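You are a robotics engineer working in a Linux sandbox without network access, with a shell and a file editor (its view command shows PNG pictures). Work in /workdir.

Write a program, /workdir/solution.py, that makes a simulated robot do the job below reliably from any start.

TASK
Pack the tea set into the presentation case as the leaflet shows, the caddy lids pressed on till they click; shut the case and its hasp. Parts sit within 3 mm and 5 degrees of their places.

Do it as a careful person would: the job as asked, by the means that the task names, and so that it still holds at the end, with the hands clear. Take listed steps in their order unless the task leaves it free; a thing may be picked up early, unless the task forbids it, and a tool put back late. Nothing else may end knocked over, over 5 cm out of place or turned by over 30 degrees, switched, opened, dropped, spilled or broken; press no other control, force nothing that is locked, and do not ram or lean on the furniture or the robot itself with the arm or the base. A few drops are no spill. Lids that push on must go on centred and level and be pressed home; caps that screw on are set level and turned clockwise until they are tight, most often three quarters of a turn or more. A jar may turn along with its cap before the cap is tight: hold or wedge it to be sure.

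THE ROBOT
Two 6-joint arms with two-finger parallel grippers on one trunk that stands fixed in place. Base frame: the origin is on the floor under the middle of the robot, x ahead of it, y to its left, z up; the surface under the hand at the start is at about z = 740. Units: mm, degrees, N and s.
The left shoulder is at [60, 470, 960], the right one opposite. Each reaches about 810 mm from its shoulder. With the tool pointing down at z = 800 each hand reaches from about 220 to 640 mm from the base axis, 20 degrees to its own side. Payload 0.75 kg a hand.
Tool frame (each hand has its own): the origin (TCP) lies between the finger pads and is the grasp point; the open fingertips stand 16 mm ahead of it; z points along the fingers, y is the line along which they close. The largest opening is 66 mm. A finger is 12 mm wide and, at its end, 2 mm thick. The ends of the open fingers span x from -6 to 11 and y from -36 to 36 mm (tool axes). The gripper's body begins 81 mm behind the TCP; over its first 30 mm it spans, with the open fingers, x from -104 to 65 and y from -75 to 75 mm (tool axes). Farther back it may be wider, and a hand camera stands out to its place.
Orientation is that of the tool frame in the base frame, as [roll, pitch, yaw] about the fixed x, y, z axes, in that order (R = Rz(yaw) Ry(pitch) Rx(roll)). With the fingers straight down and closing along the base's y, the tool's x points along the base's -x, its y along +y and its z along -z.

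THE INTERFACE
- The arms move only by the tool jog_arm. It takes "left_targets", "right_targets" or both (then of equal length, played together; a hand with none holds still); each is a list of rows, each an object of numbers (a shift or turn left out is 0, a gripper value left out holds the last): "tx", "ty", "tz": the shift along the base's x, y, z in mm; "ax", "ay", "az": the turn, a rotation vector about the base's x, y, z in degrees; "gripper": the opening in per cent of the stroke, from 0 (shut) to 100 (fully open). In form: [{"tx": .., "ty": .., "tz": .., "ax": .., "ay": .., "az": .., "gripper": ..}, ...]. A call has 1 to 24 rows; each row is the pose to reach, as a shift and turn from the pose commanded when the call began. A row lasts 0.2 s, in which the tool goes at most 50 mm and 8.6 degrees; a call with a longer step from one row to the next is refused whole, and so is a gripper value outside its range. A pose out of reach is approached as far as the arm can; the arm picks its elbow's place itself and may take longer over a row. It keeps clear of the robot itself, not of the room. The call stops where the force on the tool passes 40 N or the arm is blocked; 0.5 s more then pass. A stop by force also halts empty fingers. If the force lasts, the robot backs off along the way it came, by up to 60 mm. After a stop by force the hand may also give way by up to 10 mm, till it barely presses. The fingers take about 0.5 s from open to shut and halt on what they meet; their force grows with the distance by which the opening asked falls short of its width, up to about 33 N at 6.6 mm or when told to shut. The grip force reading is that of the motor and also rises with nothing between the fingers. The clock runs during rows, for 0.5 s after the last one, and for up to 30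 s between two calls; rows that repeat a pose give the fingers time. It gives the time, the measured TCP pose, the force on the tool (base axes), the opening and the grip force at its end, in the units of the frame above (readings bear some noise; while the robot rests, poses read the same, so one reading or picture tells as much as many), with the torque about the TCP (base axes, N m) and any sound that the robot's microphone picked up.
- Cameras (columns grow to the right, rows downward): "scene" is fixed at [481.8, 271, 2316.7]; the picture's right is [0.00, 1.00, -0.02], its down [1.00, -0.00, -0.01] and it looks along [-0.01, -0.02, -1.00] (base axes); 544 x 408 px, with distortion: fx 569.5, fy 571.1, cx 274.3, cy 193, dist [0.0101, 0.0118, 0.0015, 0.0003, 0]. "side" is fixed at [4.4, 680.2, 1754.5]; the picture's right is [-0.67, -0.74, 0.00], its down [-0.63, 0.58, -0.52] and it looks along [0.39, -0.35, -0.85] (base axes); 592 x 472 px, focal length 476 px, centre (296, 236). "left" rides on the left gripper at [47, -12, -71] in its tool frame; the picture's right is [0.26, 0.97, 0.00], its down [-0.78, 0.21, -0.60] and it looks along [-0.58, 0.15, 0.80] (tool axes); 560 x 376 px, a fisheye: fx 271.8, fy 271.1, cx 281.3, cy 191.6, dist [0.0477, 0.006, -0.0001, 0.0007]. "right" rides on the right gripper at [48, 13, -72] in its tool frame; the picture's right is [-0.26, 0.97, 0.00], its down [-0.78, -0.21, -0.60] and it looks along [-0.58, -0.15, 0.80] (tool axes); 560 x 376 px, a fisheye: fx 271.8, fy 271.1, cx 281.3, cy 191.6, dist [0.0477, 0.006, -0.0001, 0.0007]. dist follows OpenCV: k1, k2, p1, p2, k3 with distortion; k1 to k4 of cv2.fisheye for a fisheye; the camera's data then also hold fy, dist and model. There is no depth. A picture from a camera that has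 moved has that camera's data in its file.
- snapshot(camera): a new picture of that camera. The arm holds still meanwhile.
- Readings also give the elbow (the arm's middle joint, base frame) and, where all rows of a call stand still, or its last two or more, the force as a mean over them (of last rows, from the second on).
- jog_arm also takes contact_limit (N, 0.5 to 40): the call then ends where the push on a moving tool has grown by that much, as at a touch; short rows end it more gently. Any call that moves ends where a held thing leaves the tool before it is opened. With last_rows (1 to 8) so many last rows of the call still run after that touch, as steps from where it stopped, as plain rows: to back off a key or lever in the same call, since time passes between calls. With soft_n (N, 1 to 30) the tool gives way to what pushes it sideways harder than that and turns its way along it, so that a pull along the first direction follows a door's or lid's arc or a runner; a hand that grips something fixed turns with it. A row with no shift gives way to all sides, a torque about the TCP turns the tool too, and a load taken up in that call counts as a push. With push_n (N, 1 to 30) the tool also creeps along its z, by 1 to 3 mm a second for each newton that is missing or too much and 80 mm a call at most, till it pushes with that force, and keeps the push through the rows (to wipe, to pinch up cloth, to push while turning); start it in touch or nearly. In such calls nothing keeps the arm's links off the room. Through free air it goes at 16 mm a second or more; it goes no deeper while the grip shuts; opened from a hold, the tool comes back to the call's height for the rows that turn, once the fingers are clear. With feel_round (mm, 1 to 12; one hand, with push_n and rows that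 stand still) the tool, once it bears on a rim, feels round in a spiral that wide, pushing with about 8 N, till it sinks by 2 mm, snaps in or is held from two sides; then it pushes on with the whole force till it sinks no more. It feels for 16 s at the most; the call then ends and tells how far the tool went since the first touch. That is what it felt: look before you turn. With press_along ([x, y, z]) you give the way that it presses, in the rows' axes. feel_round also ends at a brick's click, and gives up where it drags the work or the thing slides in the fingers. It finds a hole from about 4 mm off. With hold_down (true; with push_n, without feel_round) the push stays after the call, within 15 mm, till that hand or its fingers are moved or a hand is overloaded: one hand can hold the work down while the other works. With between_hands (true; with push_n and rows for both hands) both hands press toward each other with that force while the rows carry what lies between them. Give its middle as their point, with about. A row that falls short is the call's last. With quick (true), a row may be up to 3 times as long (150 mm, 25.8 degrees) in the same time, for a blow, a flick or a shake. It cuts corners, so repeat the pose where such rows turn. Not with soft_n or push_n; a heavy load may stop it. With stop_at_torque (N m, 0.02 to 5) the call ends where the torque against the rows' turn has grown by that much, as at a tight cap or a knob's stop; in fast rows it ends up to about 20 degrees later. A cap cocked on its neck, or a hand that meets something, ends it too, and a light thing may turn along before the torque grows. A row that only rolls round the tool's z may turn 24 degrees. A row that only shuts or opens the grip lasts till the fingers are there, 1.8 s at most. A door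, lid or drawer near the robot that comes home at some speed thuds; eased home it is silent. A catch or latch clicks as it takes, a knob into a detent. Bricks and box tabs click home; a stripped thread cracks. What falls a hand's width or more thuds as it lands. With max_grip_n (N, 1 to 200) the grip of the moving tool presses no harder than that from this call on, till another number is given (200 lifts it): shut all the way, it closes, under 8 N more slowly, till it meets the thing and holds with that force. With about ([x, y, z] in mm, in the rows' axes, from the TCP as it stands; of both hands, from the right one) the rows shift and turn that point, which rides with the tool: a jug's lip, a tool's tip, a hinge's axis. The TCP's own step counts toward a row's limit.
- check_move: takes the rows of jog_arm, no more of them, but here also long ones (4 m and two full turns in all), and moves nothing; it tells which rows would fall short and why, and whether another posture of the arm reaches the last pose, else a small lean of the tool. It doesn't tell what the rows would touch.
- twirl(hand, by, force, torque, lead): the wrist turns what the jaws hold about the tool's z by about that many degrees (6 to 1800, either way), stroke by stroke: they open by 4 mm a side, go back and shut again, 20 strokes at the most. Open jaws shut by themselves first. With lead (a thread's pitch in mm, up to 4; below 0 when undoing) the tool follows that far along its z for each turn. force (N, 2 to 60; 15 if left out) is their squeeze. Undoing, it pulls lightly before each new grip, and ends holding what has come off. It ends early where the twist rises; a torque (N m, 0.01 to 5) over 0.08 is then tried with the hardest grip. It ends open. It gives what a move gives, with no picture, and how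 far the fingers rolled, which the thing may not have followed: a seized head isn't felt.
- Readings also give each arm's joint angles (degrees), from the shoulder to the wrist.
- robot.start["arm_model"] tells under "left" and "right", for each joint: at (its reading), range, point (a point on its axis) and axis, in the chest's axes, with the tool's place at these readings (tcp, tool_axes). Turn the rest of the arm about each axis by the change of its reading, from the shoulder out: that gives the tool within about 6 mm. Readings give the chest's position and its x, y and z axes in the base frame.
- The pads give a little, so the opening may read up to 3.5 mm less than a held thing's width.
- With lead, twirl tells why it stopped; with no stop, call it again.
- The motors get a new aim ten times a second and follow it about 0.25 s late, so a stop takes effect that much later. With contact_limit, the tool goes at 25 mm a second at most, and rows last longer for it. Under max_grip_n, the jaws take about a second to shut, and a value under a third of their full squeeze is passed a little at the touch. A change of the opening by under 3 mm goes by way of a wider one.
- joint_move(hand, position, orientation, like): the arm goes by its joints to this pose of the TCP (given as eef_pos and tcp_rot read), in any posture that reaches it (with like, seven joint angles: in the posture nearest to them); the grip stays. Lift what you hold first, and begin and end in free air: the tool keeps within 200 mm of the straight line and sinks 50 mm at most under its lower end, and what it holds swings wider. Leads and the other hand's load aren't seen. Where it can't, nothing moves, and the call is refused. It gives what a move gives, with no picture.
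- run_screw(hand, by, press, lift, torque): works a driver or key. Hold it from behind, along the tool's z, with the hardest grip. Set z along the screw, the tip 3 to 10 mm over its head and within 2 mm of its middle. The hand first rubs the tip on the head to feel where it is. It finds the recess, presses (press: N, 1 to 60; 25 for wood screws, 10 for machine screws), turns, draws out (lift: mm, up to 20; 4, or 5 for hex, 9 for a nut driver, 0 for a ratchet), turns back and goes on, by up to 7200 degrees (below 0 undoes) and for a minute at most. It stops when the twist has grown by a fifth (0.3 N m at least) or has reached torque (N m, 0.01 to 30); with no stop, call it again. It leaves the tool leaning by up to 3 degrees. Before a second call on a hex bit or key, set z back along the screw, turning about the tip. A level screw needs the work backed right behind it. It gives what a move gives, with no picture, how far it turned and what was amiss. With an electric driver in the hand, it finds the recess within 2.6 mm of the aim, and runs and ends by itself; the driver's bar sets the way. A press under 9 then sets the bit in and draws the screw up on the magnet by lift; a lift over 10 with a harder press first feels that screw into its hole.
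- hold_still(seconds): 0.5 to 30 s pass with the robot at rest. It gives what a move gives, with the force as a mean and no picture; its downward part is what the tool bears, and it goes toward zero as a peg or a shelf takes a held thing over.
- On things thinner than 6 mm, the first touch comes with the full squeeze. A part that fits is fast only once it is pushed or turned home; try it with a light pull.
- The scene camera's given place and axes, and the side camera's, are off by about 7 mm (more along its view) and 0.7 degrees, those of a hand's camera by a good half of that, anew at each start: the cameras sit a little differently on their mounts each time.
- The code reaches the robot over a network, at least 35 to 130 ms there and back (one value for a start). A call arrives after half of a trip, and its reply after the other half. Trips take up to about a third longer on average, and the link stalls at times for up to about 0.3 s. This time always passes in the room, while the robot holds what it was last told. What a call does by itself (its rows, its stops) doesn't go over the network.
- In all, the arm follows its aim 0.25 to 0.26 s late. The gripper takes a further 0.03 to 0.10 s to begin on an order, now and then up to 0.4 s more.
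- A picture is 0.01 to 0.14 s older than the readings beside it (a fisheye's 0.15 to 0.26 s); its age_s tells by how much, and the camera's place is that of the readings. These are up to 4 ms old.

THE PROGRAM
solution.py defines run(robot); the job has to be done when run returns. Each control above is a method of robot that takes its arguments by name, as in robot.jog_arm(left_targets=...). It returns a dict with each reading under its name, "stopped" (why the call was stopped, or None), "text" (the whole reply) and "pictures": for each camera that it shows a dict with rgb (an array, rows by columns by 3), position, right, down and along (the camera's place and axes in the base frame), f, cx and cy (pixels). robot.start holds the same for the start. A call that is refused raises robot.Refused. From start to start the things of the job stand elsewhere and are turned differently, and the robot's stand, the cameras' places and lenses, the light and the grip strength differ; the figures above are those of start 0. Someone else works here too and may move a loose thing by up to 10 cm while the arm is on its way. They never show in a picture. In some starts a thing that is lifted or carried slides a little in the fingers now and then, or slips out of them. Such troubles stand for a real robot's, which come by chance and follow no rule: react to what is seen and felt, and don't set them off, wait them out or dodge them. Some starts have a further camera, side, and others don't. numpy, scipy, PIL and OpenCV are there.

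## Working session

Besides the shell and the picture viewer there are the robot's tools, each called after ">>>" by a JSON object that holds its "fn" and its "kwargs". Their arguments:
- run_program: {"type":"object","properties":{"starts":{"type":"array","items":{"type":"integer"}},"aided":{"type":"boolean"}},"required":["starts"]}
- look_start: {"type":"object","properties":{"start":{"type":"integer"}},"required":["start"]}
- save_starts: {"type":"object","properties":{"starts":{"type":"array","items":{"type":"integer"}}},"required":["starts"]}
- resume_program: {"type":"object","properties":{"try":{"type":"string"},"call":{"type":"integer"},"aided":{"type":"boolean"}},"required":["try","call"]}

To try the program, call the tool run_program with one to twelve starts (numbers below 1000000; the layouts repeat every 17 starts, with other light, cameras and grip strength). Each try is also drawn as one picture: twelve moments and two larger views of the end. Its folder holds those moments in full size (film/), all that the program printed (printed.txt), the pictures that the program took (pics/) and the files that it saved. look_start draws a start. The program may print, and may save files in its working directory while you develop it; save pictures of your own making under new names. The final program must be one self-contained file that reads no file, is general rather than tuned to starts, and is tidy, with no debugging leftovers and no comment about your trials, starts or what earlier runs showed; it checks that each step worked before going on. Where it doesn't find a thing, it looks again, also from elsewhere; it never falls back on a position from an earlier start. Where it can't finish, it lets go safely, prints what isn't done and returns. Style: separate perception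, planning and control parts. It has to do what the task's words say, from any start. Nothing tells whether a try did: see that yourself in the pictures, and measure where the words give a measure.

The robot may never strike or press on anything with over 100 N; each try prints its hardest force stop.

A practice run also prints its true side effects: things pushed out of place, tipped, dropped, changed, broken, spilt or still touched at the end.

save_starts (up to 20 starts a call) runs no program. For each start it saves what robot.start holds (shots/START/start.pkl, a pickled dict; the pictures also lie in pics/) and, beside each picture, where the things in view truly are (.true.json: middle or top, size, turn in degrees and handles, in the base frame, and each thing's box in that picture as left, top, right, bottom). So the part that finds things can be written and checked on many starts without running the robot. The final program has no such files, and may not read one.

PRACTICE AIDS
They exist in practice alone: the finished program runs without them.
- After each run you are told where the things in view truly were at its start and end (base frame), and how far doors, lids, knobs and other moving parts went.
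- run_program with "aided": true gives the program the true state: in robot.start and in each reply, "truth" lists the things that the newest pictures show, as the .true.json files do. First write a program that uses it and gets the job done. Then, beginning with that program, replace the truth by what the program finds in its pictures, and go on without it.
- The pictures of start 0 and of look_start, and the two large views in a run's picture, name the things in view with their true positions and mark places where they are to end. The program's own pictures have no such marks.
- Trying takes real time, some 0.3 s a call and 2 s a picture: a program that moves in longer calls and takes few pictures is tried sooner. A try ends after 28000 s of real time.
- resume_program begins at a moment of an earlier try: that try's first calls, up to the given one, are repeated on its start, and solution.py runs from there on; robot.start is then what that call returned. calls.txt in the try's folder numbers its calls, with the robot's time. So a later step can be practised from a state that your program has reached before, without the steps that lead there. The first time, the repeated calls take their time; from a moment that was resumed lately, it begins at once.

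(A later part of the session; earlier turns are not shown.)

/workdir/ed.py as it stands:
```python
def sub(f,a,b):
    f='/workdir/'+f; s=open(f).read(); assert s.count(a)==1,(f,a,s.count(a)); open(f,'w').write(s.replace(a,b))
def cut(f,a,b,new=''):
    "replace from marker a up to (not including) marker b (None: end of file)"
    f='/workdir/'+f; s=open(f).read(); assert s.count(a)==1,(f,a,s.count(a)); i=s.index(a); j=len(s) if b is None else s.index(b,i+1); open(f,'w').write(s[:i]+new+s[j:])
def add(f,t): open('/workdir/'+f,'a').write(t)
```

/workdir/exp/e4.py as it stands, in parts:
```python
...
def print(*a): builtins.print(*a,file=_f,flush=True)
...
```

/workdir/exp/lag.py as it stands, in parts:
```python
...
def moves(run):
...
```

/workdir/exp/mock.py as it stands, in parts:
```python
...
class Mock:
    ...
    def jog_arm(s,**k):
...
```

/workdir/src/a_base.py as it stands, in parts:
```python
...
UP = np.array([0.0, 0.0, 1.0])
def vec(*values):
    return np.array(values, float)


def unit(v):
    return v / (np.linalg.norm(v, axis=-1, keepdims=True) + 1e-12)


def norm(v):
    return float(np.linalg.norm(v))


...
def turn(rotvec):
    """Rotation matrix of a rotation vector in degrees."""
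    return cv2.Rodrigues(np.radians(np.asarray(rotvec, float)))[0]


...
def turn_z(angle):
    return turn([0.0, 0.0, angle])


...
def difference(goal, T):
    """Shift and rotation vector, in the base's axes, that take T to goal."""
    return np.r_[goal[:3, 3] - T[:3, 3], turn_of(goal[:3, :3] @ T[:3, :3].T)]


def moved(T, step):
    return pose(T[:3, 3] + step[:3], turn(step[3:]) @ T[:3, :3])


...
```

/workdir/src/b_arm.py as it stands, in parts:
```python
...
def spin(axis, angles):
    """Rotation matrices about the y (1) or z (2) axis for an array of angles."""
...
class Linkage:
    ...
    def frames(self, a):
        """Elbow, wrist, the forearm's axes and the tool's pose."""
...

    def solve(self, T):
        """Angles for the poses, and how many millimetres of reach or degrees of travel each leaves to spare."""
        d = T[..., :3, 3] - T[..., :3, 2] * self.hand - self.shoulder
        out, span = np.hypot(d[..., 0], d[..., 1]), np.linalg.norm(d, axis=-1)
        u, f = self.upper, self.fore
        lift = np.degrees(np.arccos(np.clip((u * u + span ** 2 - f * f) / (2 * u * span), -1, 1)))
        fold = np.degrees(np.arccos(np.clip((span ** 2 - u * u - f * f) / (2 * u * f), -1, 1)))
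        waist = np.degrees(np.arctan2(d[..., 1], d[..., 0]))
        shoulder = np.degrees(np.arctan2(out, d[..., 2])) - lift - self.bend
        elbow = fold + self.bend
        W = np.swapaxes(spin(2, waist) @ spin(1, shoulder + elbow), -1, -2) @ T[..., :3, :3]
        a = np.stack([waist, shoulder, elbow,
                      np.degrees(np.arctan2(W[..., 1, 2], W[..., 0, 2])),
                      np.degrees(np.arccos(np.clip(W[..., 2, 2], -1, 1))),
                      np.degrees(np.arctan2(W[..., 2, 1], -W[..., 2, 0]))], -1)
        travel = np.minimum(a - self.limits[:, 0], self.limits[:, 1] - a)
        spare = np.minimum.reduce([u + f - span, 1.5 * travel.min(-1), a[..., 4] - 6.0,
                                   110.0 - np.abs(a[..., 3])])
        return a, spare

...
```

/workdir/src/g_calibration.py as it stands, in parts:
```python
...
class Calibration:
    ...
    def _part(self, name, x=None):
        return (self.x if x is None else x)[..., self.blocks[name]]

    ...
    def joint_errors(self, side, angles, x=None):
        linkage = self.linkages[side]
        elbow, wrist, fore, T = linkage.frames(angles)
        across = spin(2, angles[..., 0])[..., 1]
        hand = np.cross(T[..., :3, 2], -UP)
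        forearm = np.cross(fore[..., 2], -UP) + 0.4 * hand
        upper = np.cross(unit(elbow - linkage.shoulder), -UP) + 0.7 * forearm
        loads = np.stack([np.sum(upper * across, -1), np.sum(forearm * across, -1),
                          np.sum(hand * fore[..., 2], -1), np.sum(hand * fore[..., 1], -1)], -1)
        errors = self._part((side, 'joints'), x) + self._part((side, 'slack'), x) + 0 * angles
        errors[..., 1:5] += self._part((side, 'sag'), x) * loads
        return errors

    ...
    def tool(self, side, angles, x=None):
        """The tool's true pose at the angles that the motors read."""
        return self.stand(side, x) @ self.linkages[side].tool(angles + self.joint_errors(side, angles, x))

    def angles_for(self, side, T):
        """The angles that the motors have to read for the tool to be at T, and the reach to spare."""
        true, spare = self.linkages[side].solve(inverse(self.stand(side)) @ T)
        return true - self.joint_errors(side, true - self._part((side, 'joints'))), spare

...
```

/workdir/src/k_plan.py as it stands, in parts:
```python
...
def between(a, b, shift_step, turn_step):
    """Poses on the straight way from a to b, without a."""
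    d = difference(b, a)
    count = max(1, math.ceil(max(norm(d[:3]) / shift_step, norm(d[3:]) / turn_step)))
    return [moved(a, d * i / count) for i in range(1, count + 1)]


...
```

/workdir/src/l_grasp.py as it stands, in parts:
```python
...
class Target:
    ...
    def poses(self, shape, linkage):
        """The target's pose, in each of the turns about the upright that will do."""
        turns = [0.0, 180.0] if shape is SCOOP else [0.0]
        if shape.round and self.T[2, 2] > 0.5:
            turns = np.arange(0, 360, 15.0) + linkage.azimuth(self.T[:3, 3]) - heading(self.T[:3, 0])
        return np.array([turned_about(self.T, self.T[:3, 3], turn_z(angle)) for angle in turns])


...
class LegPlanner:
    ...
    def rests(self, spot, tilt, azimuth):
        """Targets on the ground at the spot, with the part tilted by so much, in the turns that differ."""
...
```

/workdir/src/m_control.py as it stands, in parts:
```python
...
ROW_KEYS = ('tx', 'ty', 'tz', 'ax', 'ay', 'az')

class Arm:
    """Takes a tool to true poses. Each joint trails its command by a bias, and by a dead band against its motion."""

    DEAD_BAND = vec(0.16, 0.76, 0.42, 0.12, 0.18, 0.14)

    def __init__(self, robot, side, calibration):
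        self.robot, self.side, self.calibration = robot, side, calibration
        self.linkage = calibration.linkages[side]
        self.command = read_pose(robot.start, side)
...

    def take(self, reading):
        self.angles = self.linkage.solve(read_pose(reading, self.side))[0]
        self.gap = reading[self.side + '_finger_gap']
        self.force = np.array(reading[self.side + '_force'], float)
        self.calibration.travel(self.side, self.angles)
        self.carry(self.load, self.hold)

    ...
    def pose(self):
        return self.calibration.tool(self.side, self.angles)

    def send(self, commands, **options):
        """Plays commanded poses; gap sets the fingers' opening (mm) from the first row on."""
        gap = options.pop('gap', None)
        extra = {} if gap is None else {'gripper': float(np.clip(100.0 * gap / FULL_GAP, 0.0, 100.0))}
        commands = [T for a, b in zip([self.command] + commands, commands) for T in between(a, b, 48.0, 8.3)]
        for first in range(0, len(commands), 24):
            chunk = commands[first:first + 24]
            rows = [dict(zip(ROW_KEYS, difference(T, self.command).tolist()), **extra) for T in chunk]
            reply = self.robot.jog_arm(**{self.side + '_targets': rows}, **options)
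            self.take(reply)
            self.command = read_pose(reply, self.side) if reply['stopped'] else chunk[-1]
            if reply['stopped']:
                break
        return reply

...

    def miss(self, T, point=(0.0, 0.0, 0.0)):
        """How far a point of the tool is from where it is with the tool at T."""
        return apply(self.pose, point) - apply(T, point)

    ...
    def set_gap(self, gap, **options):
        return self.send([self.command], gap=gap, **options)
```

```bash
cd /workdir; grep -n "call" runs/016_start13/log.txt | cut -c1-170; grep "stopped\|reach" runs/016_start9/log.txt | cut -c1-120; cat > exp/lag3.py <<'EOF'
from lag import *
from scipy.optimize import least_squares
def loads(L,a):
    elbow,wrist,fore,T=L.frames(a); across=spin(2,a[...,0])[...,1]; hand=np.cross(T[...,:3,2],-UP); forearm=np.cross(fore[...,2],-UP)+0.4*hand; upper=np.cross(unit(elbow-L.shoulder),-UP)+0.7*forearm
    com=np.cross(T[...,:3,0],-UP)
    return np.stack([np.sum(upper*across,-1),np.sum(forearm*across,-1),np.sum(hand*fore[...,2],-1),np.sum(hand*fore[...,1],-1)],-1)
def fit(M,use):
    L=M[0]['L']; C=[L.tool(m['cmds']) for m in M]; idx=np.cumsum([len(c) for c in C])-1; C=np.concatenate(C); A=np.array([m['a'] for m in M]); G=loads(L,A)
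    ok=np.array([len(m['cmds'])>1 and not m['stopped'] and not (m['grip']>10 and m['T'][2,3]<850 and m['T'][2,3]<=L.tool(m['a0'])[2,3]+2) for m in M])
    def res(p):
        p=p*use+P0*(1-use); T=C.copy(); T[:,:3,3]+=p[:3]; T[:,:3,:3]=T[:,:3,:3]@turn(p[3:6]); q=L.solve(T)[0]
        DB=p[6:12]; d=np.zeros(6); D=[]
        for s in np.diff(q,axis=0,prepend=q[:1]): d=np.clip(d+s,-DB,DB); D.append(d)
        D=np.array(D)[idx]; r=q[idx]-A-D; r[:,1:5]-=p[12:16]*G; r[:,1:3]-=D[:,1:3]*p[16:18]*(np.abs(G[:,:2])-1); r-=p[18:24]
        return r[ok]
    P0=np.r_[np.zeros(6),Arm.DEAD_BAND,np.zeros(12)]
    o=least_squares(lambda p:np.r_[res(p).ravel(),0.01*(p-P0)],P0,loss='cauchy',f_scale=.2,diff_step=None,max_nfev=25); p=o.x*use+P0*(1-use)
    print('  off',p[:6],'DB',p[6:12],'sag',p[12:16],'fr',p[16:18],'b',p[18:24]); r=res(p); print('  n',len(r),'mad',1.48*np.median(np.abs(r),0),'p90',np.percentile(np.abs(r),90,axis=0))
    return r,np.array([m['n'] for m in M])[ok]
if __name__=='__main__':
  for run,side,a,b in (('016_start13','left',0,95),('016_start13','right',0,999),('016_start9','left',0,98),('016_start9','right',0,187)):
    M=[m for m in moves(run) if m['side']==side and a<=m['n']<=b]; k=[i for i,m in enumerate(M) if m['stopped'] or 'x' in str(m['stopped'])]; M=M[:k[0]] if k else M; M=M[:90]; print(run,side,len(M))
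    fit(M,np.r_[np.ones(16),np.zeros(8)]); fit(M,np.r_[np.ones(18),np.zeros(6)])
EOF
./py exp/lag3.py
```

```text
   call 99 jog_arm {'stopped': 'stopped in row 3 (left hand): the held thing left the tool; the commanded pose is now th
   call 142 jog_arm {'left hand out of reach, approached as far as the arm can': "row 1 (row 1: the arm can't take that 
   call 188 jog_arm {'right hand out of reach, approached as far as the arm can': "row 1 (row 1: the arm can't take that
   call 236 jog_arm {'right hand out of reach, approached as far as the arm can': "row 1 (row 1: the arm can't take that
   call 337 jog_arm {'stopped': 'stopped in row 4 (right hand): the force on the tool passed its limit at 40 N (the read
016_start13 left 63
  off [ 0.37 -0.35  7.5   0.95 -0.84 -0.02] DB [ 0.11  0.72  0.42  0.09 -0.08  0.19] sag [-0.88 -0.42  0.75 -0.53] fr [0. 0.] b [0. 0. 0. 0. 0. 0.]
  n 37 mad [0.11 0.34 0.13 0.16 0.2  0.25] p90 [0.18 0.35 0.3  0.28 0.25 0.38]
  off [ 0.61 -0.34  7.78  0.93 -0.83 -0.03] DB [0.11 0.66 0.42 0.09 0.12 0.19] sag [-0.87 -0.52  0.74 -0.63] fr [0.91 0.1 ] b [0. 0. 0. 0. 0. 0.]
  n 37 mad [0.1  0.12 0.14 0.18 0.1  0.25] p90 [0.17 0.27 0.29 0.27 0.24 0.39]
016_start13 right 90
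  off [ 0.39  0.32  6.81 -0.68 -0.87 -0.08] DB [0.09 0.85 0.38 0.07 0.1  0.13] sag [-0.82 -0.41 -0.57 -0.19] fr [0. 0.] b [0. 0. 0. 0. 0. 0.]
  n 53 mad [0.15 0.23 0.15 0.16 0.18 0.2 ] p90 [0.22 0.45 0.38 0.31 0.34 0.4 ]
  off [ 0.52  0.31  6.66 -0.69 -0.86 -0.07] DB [0.09 0.65 0.39 0.06 0.1  0.13] sag [-0.8  -0.44 -0.66 -0.16] fr [0.77 0.24] b [0. 0. 0. 0. 0. 0.]
  n 53 mad [0.13 0.16 0.16 0.16 0.18 0.2 ] p90 [0.22 0.44 0.39 0.31 0.35 0.4 ]
016_start9 left 61
  off [ 1.39 -1.01 10.31  1.04 -0.78 -0.02] DB [0.13 0.68 0.47 0.1  0.12 0.26] sag [-0.72 -0.63 -0.95  0.19] fr [0. 0.] b [0. 0. 0. 0. 0. 0.]
  n 38 mad [0.17 0.23 0.22 0.13 0.22 0.22] p90 [0.2  0.44 0.44 0.22 0.32 0.43]
  off [ 1.39 -1.12 10.48  1.04 -0.78  0.01] DB [0.13 0.69 0.48 0.13 0.12 0.25] sag [-0.83 -0.66 -0.8   0.26] fr [0.77 0.41] b [0. 0. 0. 0. 0. 0.]
  n 38 mad [0.16 0.13 0.17 0.14 0.23 0.2 ] p90 [0.21 0.33 0.42 0.22 0.35 0.45]
016_start9 right 28
  off [ 1.52  0.47  5.97 -0.82 -0.9  -0.05] DB [0.03 0.78 0.54 0.04 0.21 0.17] sag [-0.63 -0.68 -0.76  0.87] fr [0. 0.] b [0. 0. 0. 0. 0. 0.]
  n 20 mad [0.16 0.11 0.23 0.19 0.22 0.27] p90 [0.44 0.32 0.61 0.22 0.45 0.36]
  off [ 1.74  0.31  5.95 -0.82 -0.89 -0.03] DB [0.03 0.75 0.53 0.04 0.22 0.16] sag [-0.62 -0.71 -0.72  1.08] fr [0.22 3.21] b [0. 0. 0. 0. 0. 0.]
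  n 20 mad [0.16 0.1  0.28 0.18 0.24 0.27] p90 [0.42 0.29 0.61 0.23 0.43 0.36]
```

```bash
cd /workdir; ./py - <<'EOF'
from ed import *
sub('src/b_arm.py',"    def solve(self, T):",'''    def loads(self, a):
        """How gravity loads each joint, in units of what it bears with its link level."""
        elbow, _, fore, T = self.frames(a)
        across = spin(2, a[..., 0])[..., 1]
        hand = np.cross(T[..., :3, 2], -UP)
        forearm = np.cross(fore[..., 2], -UP) + 0.4 * hand
        upper = np.cross(unit(elbow - self.shoulder), -UP) + 0.7 * forearm
        moments = [0 * hand, upper * across, forearm * across, hand * fore[..., 2], hand * fore[..., 1], 0 * hand]
        return np.stack(moments, -1).sum(-2)

    def solve(self, T):''')
cut('src/g_calibration.py',"        linkage = self.linkages[side]\n        elbow","        errors = self._part")
sub('src/g_calibration.py',"self._part((side, 'sag'), x) * loads","self._part((side, 'sag'), x) * self.linkages[side].loads(angles)[..., 1:5]")
cut('src/m_control.py',"class Arm:","    def take(self, reading):",'''class Drive:
    """A Kalman filter on how an arm trails its command: by gravity, by a dead band against its motion, and by a drift.

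    The commanded pose itself is never read, so a shift of it and a turn about its own axes are estimated too.
    """
    OFFSET, SAG, BAND, DRIFT = (slice(i, i + 6) for i in range(0, 24, 6))
    NOISE, WANDER = vec(0.12, 0.1, 0.12, 0.14, 0.15, 0.2), vec(0.05, 0.14, 0.12, 0.1, 0.1, 0.08)

    def __init__(self, linkage, angles):
        self.linkage = linkage
        self.x = np.r_[np.zeros(6), 0, -0.8, -0.55, -0.4, -0.2, 0, 0.11, 0.68, 0.43, 0.09, 0.12, 0.18, np.zeros(6)]
        self.P = np.diag(np.r_[np.zeros(6), 0, 0.12, 0.15, 0.6, 0.5, 0, 0.03, 0.08, 0.06, 0.04, 0.04, 0.05, self.WANDER] ** 2)
        self.command = None
        self.restart(angles)

    def restart(self, angles):
        """Guesses the command afresh from where the arm rests."""
        self.command = self.linkage.tool(angles + self.lag(angles, 0.0))
        self.P[self.OFFSET], self.P[:, self.OFFSET] = 0.0, 0.0
        self.P[self.OFFSET, self.OFFSET] = np.diag(vec(3.0, 3.0, 4.0, 0.8, 0.8, 0.4) ** 2)

    def terms(self, angles, lead):
        """The factors of the sags, the dead bands and the drifts in the joints' lags; lead is from -1 to 1."""
        loads = self.linkage.loads(angles)
        return loads, lead * (1 + vec(0, 0.8, 0.3, 0, 0, 0) * (np.abs(loads) - 1)), np.ones_like(loads)

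    def lag(self, angles, lead):
        return sum(term * self.x[block] for term, block in zip(self.terms(angles, lead), (self.SAG, self.BAND, self.DRIFT)))

    def wander(self, travel):
        keep = 0.97 * math.exp(-travel / 40.0)
        self.x[self.DRIFT] *= keep
        self.P[self.DRIFT] *= keep
        self.P[:, self.DRIFT] *= keep
        self.P[self.DRIFT, self.DRIFT] += np.diag(self.WANDER ** 2 * (1 - keep ** 2))

    def _offset(self, step):
        return pose(self.command[:3, 3] + step[:3], self.command[:3, :3] @ turn(step[3:]))

    def learn(self, angles, lead, slid):
        """Takes in where the joints that slid came to rest."""
        aims = self.linkage.solve(np.array([self._offset(step) for step in np.vstack([np.zeros(6), 0.01 * np.eye(6)])]))[0]
        H = np.hstack([(aims[0] - aims[1:]).T / 0.01] + [np.diag(term) for term in self.terms(angles, lead)])[slid]
        surprise = (aims[0] - angles - self.lag(angles, lead))[slid]
        S = H @ self.P @ H.T + np.diag(self.NOISE[slid] ** 2)
        S *= max(1.0, surprise @ np.linalg.solve(S, surprise) / 20.0)
        gain = self.P @ H.T @ np.linalg.inv(S)
        self.x += gain @ surprise
        self.P -= gain @ H @ self.P
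        self.command = self._offset(self.x[self.OFFSET])
        self.x[self.OFFSET] = 0.0


class Arm:
    """Takes a tool to true poses."""

    def __init__(self, robot, side, calibration):
        self.robot, self.side, self.calibration = robot, side, calibration
        self.linkage = calibration.linkages[side]
        self.load, self.hold = None, None
        self.take(robot.start)
        self.drive = Drive(self.linkage, self.angles)

''')
cut('src/m_control.py',"        commands = [T for a, b in zip([self.command]","    def miss(",'''        commands = [T for a, b in zip([self.drive.command] + commands, commands) for T in between(a, b, 48.0, 8.3)]
        for first in range(0, len(commands), 24):
            chunk, begin = commands[first:first + 24], self.angles
            rows = [dict(zip(ROW_KEYS, difference(T, self.drive.command).tolist()), **extra) for T in chunk]
            reply = self.robot.jog_arm(**{self.side + '_targets': rows}, **options)
            self.take(reply)
            self.drive.command = chunk[-1]
            self.drive.wander(norm(self.angles - begin))
            if reply['stopped'] or 'push_n' in options:
                self.drive.restart(self.angles)
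                break
        return reply

    def follow(self, path, pace=(36.0, 7.0), free=True, rest=1, **options):
        """Moves through true poses. Only a free move, which touches nothing, tells how the joints trail."""
        path = [T for a, b in zip([self.pose] + list(path), path) for T in between(a, b, *pace)]
        goals = self.calibration.angles_for(self.side, np.array(path))[0]
        begin, leads = self.angles, [np.zeros(6)]
        for step in np.diff(np.vstack([begin, goals]), axis=0):
            leads.append(np.clip(leads[-1] + 14.0 * step, -1.0, 1.0))
        aims = np.clip(goals + self.drive.lag(goals, np.array(leads[1:])), *(self.linkage.limits + [0.2, -0.2]).T)
        commands = list(self.linkage.tool(aims))
        reply = self.send(commands + commands[-1:] * rest, **options)
        slid = (np.abs(leads[-1]) > 0.95) & (np.abs(self.angles - begin) > 0.06)
        if free and not reply['stopped'] and slid.any():
            self.drive.learn(self.angles, leads[-1], slid)
        return reply

''')
sub('src/m_control.py',"self.send([self.command], gap=gap","self.send([self.drive.command], gap=gap")
EOF
cat > exp/lag4.py <<'EOF'
from lag import *
E={'long':[],'short':[]}
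for run,side,a,b in (('016_start13','left',0,999),('016_start13','right',0,999),('016_start9','left',0,132),('016_start9','right',0,999)):
    M=[m for m in moves(run) if m['side']==side and a<=m['n']<=b]; L=M[0]['L']; D=Drive(L,M[0]['a0']); last=L.tool(M[0]['c0']); d=np.zeros(6); cont=False
    for m in M:
        C=[moved(D.command,difference(T,last)) for T in L.tool(m['cmds'])]; q=L.solve(np.array([D.command]+C))[0]; last=m['T'] if m['stopped'] else L.tool(m['cmds'][-1]); D.command=C[-1]; D.wander(norm(m['a']-m['a0']))
        if m['stopped']: D.restart(m['a']); continue
        band=D.lag(m['a'],1.)-D.lag(m['a'],0.); d=np.clip(q[0]-m['a0']-D.lag(m['a0'],0.),-band,band)
        for s in np.diff(q,axis=0): d=np.clip(d+s,-band,band)
        lead=d/band; free=len(m['cmds'])>1 and norm(m['cmds'][-1]-m['cmds'][-2])<1e-6 and not (m['grip']>10 and m['T'][2,3]<850 and m['T'][2,3]<=L.tool(m['a0'])[2,3]+2 and norm(m['a']-m['a0'])<15)
        if free:
            pred=q[-1]-D.lag(m['a'],lead); e=(L.tool(pred)-m['T'])[:3,3]@turn_z(m['a'][0]); E['long' if norm(m['a']-m['a0'])>20 else 'short'].append(e)
            slid=(np.abs(lead)>.95)&(np.abs(m['a']-m['a0'])>.06)
            if slid.any(): D.learn(m['a'],lead,slid)
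    print(run,side,D.x[6:18])
for k,e in E.items(): e=np.abs(e); print(k,len(e),'med',np.median(e,0),'p90',np.percentile(e,90,axis=0),'p98',np.percentile(e,98,axis=0))
EOF
./py exp/lag4.py
```

```text
016_start13 left [ 0.   -0.89 -0.46 -0.47 -0.37  0.    0.12  0.67  0.41  0.08  0.11  0.13]
016_start13 right [ 0.   -0.84 -0.5  -0.93 -0.01  0.    0.08  0.67  0.38  0.04  0.11  0.13]
016_start9 left [ 0.   -0.82 -0.55 -0.73 -0.03  0.    0.14  0.67  0.49  0.09  0.15  0.18]
016_start9 right [ 0.   -0.85 -0.55 -0.45 -0.01  0.    0.11  0.67  0.44  0.1   0.17  0.14]
long 121 med [0.58 0.93 0.89] p90 [1.72 2.41 2.83] p98 [2.38 3.94 6.44]
short 238 med [0.61 0.58 0.6 ] p90 [1.66 1.64 2.83] p98 [ 3.76  2.42 15.12]
```

```bash
cd /workdir; ls; wc -l src/*.py exp/*.py; cat src/a_base.py src/b_arm.py
```

```text
__pycache__
build
dev.py
ed.py
exp
fpall
mont.py
pics
py
runs
shots
sol.py
solution.py
src
start0
v
   168 src/a_base.py
    89 src/b_arm.py
    65 src/c_colour.py
   202 src/d_edges.py
   149 src/e_shapes.py
   204 src/e_turned.py
   106 src/f_layout.py
   155 src/g_calibration.py
    69 src/h_eyes.py
   169 src/i_world.py
   104 src/j_eyes.py
   213 src/j_find.py
    63 src/j_track.py
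   106 src/k_plan.py
   211 src/l_grasp.py
    37 src/l_places.py
   142 src/m_control.py
    98 src/n_rig.py
    86 src/o_handle.py
    72 exp/cal0.py
    14 exp/cal1.py
    97 exp/casefit0.py
    16 exp/col0.py
    26 exp/col1.py
    19 exp/col2.py
    20 exp/col3.py
    18 exp/dbg.py
    15 exp/e1.py
    32 exp/e2.py
    26 exp/e3.py
    19 exp/e4.py
    39 exp/e5.py
    24 exp/e6.py
    35 exp/e7.py
     7 exp/e8.py
    29 exp/e9.py
    59 exp/fing0.py
    18 exp/fing1.py
    19 exp/fp.py
    29 exp/joint0.py
     9 exp/joint1.py
    18 exp/joint2.py
     9 exp/joint3.py
    15 exp/joint4.py
    29 exp/kin0.py
    16 exp/lag.py
     6 exp/lag2.py
    23 exp/lag3.py
    16 exp/lag4.py
    18 exp/lp.py
    38 exp/mk.py
    60 exp/mock.py
    25 exp/mount0.py
    32 exp/nv.py
    84 exp/prof0.py
    26 exp/rec.py
     6 exp/replay.py
    13 exp/sc0.py
    31 exp/simple.py
     3 exp/t.py
    17 exp/tp0.py
    15 exp/tri.py
    12 exp/tri2.py
     7 exp/v1.py
    18 exp/v2.py
    10 exp/v3.py
    35 exp/wrap.py
  3660 total
import math
import time

import cv2
import numpy as np
from scipy.optimize import linear_sum_assignment
from scipy.spatial.transform import Rotation

cv2.setNumThreads(1)

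# ======================================================================
# Geometry: poses are 4x4 matrices in mm; angles are degrees
# ======================================================================

UP = np.array([0.0, 0.0, 1.0])


def vec(*values):
    return np.array(values, float)


def unit(v):
    return v / (np.linalg.norm(v, axis=-1, keepdims=True) + 1e-12)


def norm(v):
    return float(np.linalg.norm(v))


def wrap(angle):
    return (angle + 180.0) % 360.0 - 180.0


def heading(v):
    return math.degrees(math.atan2(v[1], v[0]))


def bearing(angle):
    return vec(math.cos(math.radians(angle)), math.sin(math.radians(angle)), 0.0)


def angle_between(a, b):
    return math.degrees(math.atan2(norm(np.cross(a, b)), float(np.dot(a, b))))


def turn(rotvec):
    """Rotation matrix of a rotation vector in degrees."""
    return cv2.Rodrigues(np.radians(np.asarray(rotvec, float)))[0]


def turn_of(R):
    return Rotation.from_matrix(R).as_rotvec(degrees=True)


def turn_z(angle):
    return turn([0.0, 0.0, angle])


def turn_onto(a, b):
    """The least rotation that takes direction a to direction b."""
    axis = np.cross(a, b)
    if norm(axis) < 1e-9:
        return np.eye(3) if np.dot(a, b) > 0 else turn(180 * unit(np.cross(a, a[[1, 2, 0]] + [0.1, 0, 0])))
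    return turn(unit(axis) * angle_between(a, b))


def pose(p=(0.0, 0.0, 0.0), R=None):
    T = np.eye(4)
    T[:3, 3] = p
    if R is not None:
        T[:3, :3] = R
    return T


def inverse(T):
    return pose(-T[:3, :3].T @ T[:3, 3], T[:3, :3].T)


def apply(T, points):
    return np.asarray(points, float) @ T[:3, :3].T + T[:3, 3]


def shifted(T, shift):
    return pose(T[:3, 3] + shift, T[:3, :3])


def turned_about(T, point, R):
    return pose(point + R @ (T[:3, 3] - point), R @ T[:3, :3])


def difference(goal, T):
    """Shift and rotation vector, in the base's axes, that take T to goal."""
    return np.r_[goal[:3, 3] - T[:3, 3], turn_of(goal[:3, :3] @ T[:3, :3].T)]


def moved(T, step):
    return pose(T[:3, 3] + step[:3], turn(step[3:]) @ T[:3, :3])


def tool_axes(azimuth, lean=0.0, roll=0.0):
    """Tool pointing down, its fingers leaning toward the azimuth, then rolled about its own z."""
    return turn_z(azimuth) @ turn([0.0, -lean, 0.0]) @ np.diag([-1.0, 1.0, -1.0]) @ turn_z(roll)


# ======================================================================
# Cameras
# ======================================================================

class Lens:
    """Maps between pixels and directions in a camera's own axes."""

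    def __init__(self, picture):
        self.f = vec(picture['f'], picture.get('fy', picture['f']))
        self.c = vec(picture['cx'], picture['cy']) - 0.5
        self.fisheye = picture.get('model') == 'fisheye'
        self.k = np.r_[picture.get('dist', np.zeros(5)), np.zeros(5)][:5]
        self.height, self.width = picture['rgb'].shape[:2]

    def _bend(self, theta):
        t = theta * theta
        k = self.k
        return 1 + t * (k[0] + t * (k[1] + t * (k[2] + t * k[3])))

    def _distort(self, x, y):
        k1, k2, p1, p2, k3 = self.k
        r = np.minimum(x * x + y * y, 4.0)
        g = 1 + r * (k1 + r * (k2 + r * k3))
        return (x * g + 2 * p1 * x * y + p2 * (r + 2 * x * x),
                y * g + p1 * (r + 2 * y * y) + 2 * p2 * x * y)

    def project(self, P):
        x, y, z = P[..., 0], P[..., 1], P[..., 2]
        if self.fisheye:
            r = np.hypot(x, y) + 1e-9
            theta = np.arctan2(r, z)
            s = theta * self._bend(theta) / r
            u, v = x * s, y * s
        else:
            z = np.maximum(z, 1.0)
            u, v = self._distort(x / z, y / z)
        return np.stack([u, v], -1) * self.f + self.c

    def rays(self, pixels):
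        q = (np.asarray(pixels, float) - self.c) / self.f
        u, v = q[..., 0], q[..., 1]
        if self.fisheye:
            r = np.hypot(u, v) + 1e-9
            theta = r
            for _ in range(12):
                theta = r / self._bend(theta)
            s = np.sin(theta) / r
            return np.stack([u * s, v * s, np.cos(theta)], -1)
        x, y = u, v
        for _ in range(8):
            a, b = self._distort(x, y)
            x, y = x + u - a, y + v - b
        return unit(np.stack([x, y, np.ones_like(x)], -1))


def camera_pose(picture):
    axes = np.array([picture['right'], picture['down'], picture['along']], float).T
    return pose(picture['position'], Rotation.from_matrix(axes).as_matrix())


def read_pose(reading, side):
    R = Rotation.from_euler('xyz', reading[side + '_tcp_rot'], degrees=True).as_matrix()
    return pose(reading[side + '_eef_pos'], R)

# ======================================================================
# The arm's geometry
# ======================================================================

SIDES = ('left', 'right')
REAL_JOINTS = [0, 1, 3, 4, 5, 6]


def spin(axis, angles):
    """Rotation matrices about the y (1) or z (2) axis for an array of angles."""
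    c, s = np.cos(np.radians(angles)), np.sin(np.radians(angles))
    R = np.zeros(np.shape(angles) + (3, 3))
    i, j = (axis + 1) % 3, (axis + 2) % 3
    R[..., axis, axis] = 1.0
    R[..., i, i], R[..., i, j], R[..., j, i], R[..., j, j] = c, -s, s, c
    return R


class Linkage:
    """Kinematics of one arm. Its angles are waist, shoulder, elbow, forearm roll, wrist pitch and tool roll."""

    def __init__(self, start, side):
        model = start['arm_model'][side]
        point, at = np.array(model['point'], float), np.array(model['at'], float)
        self.side = side
        self.shoulder = point[1] + np.round(np.array(start['chest position'], float) / 5) * 5
        upper = point[3] - point[1]
        self.upper = norm(upper)
        self.bend = angle_between(upper, UP) * np.sign(upper[0]) - at[1]
        self.fore = norm(point[5] - point[3])
        self.hand = norm(np.array(model['tcp']) - point[5])
        mirror = np.sign(model['axis'][0][2])
        self.signs = vec(mirror, 1, 1, mirror, 1, mirror)
        self.limits = np.sort(np.array(model['range'], float)[REAL_JOINTS] * self.signs[:, None], 1)

    def angles(self, reading):
        return np.array(reading[self.side + '_joint angles'], float)[REAL_JOINTS] * self.signs

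    def frames(self, a):
        """Elbow, wrist, the forearm's axes and the tool's pose."""
        waist = spin(2, a[..., 0])
        elbow = self.shoulder + (waist @ spin(1, a[..., 1] + self.bend))[..., 2] * self.upper
        fore = waist @ spin(1, a[..., 1] + a[..., 2]) @ spin(2, a[..., 3])
        wrist = elbow + fore[..., 2] * self.fore
        T = np.zeros(a.shape[:-1] + (4, 4))
        T[..., :3, :3] = fore @ spin(1, a[..., 4]) @ spin(2, a[..., 5])
        T[..., :3, 3] = wrist + T[..., :3, 2] * self.hand
        T[..., 3, 3] = 1.0
        return elbow, wrist, fore, T

    def tool(self, a):
        return self.frames(a)[3]

    def loads(self, a):
        """How gravity loads each joint, in units of what it bears with its link level."""
        elbow, _, fore, T = self.frames(a)
        across = spin(2, a[..., 0])[..., 1]
        hand = np.cross(T[..., :3, 2], -UP)
        forearm = np.cross(fore[..., 2], -UP) + 0.4 * hand
        upper = np.cross(unit(elbow - self.shoulder), -UP) + 0.7 * forearm
        moments = [0 * hand, upper * across, forearm * across, hand * fore[..., 2], hand * fore[..., 1], 0 * hand]
        return np.stack(moments, -1).sum(-2)

    def solve(self, T):
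        """Angles for the poses, and how many millimetres of reach or degrees of travel each leaves to spare."""
        d = T[..., :3, 3] - T[..., :3, 2] * self.hand - self.shoulder
        out, span = np.hypot(d[..., 0], d[..., 1]), np.linalg.norm(d, axis=-1)
        u, f = self.upper, self.fore
        lift = np.degrees(np.arccos(np.clip((u * u + span ** 2 - f * f) / (2 * u * span), -1, 1)))
        fold = np.degrees(np.arccos(np.clip((span ** 2 - u * u - f * f) / (2 * u * f), -1, 1)))
        waist = np.degrees(np.arctan2(d[..., 1], d[..., 0]))
        shoulder = np.degrees(np.arctan2(out, d[..., 2])) - lift - self.bend
        elbow = fold + self.bend
        W = np.swapaxes(spin(2, waist) @ spin(1, shoulder + elbow), -1, -2) @ T[..., :3, :3]
        a = np.stack([waist, shoulder, elbow,
                      np.degrees(np.arctan2(W[..., 1, 2], W[..., 0, 2])),
                      np.degrees(np.arccos(np.clip(W[..., 2, 2], -1, 1))),
                      np.degrees(np.arctan2(W[..., 2, 1], -W[..., 2, 0]))], -1)
        travel = np.minimum(a - self.limits[:, 0], self.limits[:, 1] - a)
        spare = np.minimum.reduce([u + f - span, 1.5 * travel.min(-1), a[..., 4] - 6.0,
                                   110.0 - np.abs(a[..., 3])])
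        return a, spare

    def azimuth(self, point):
        return heading(point - self.shoulder)

    def distance(self, point):
        return norm((point - self.shoulder)[:2])
```

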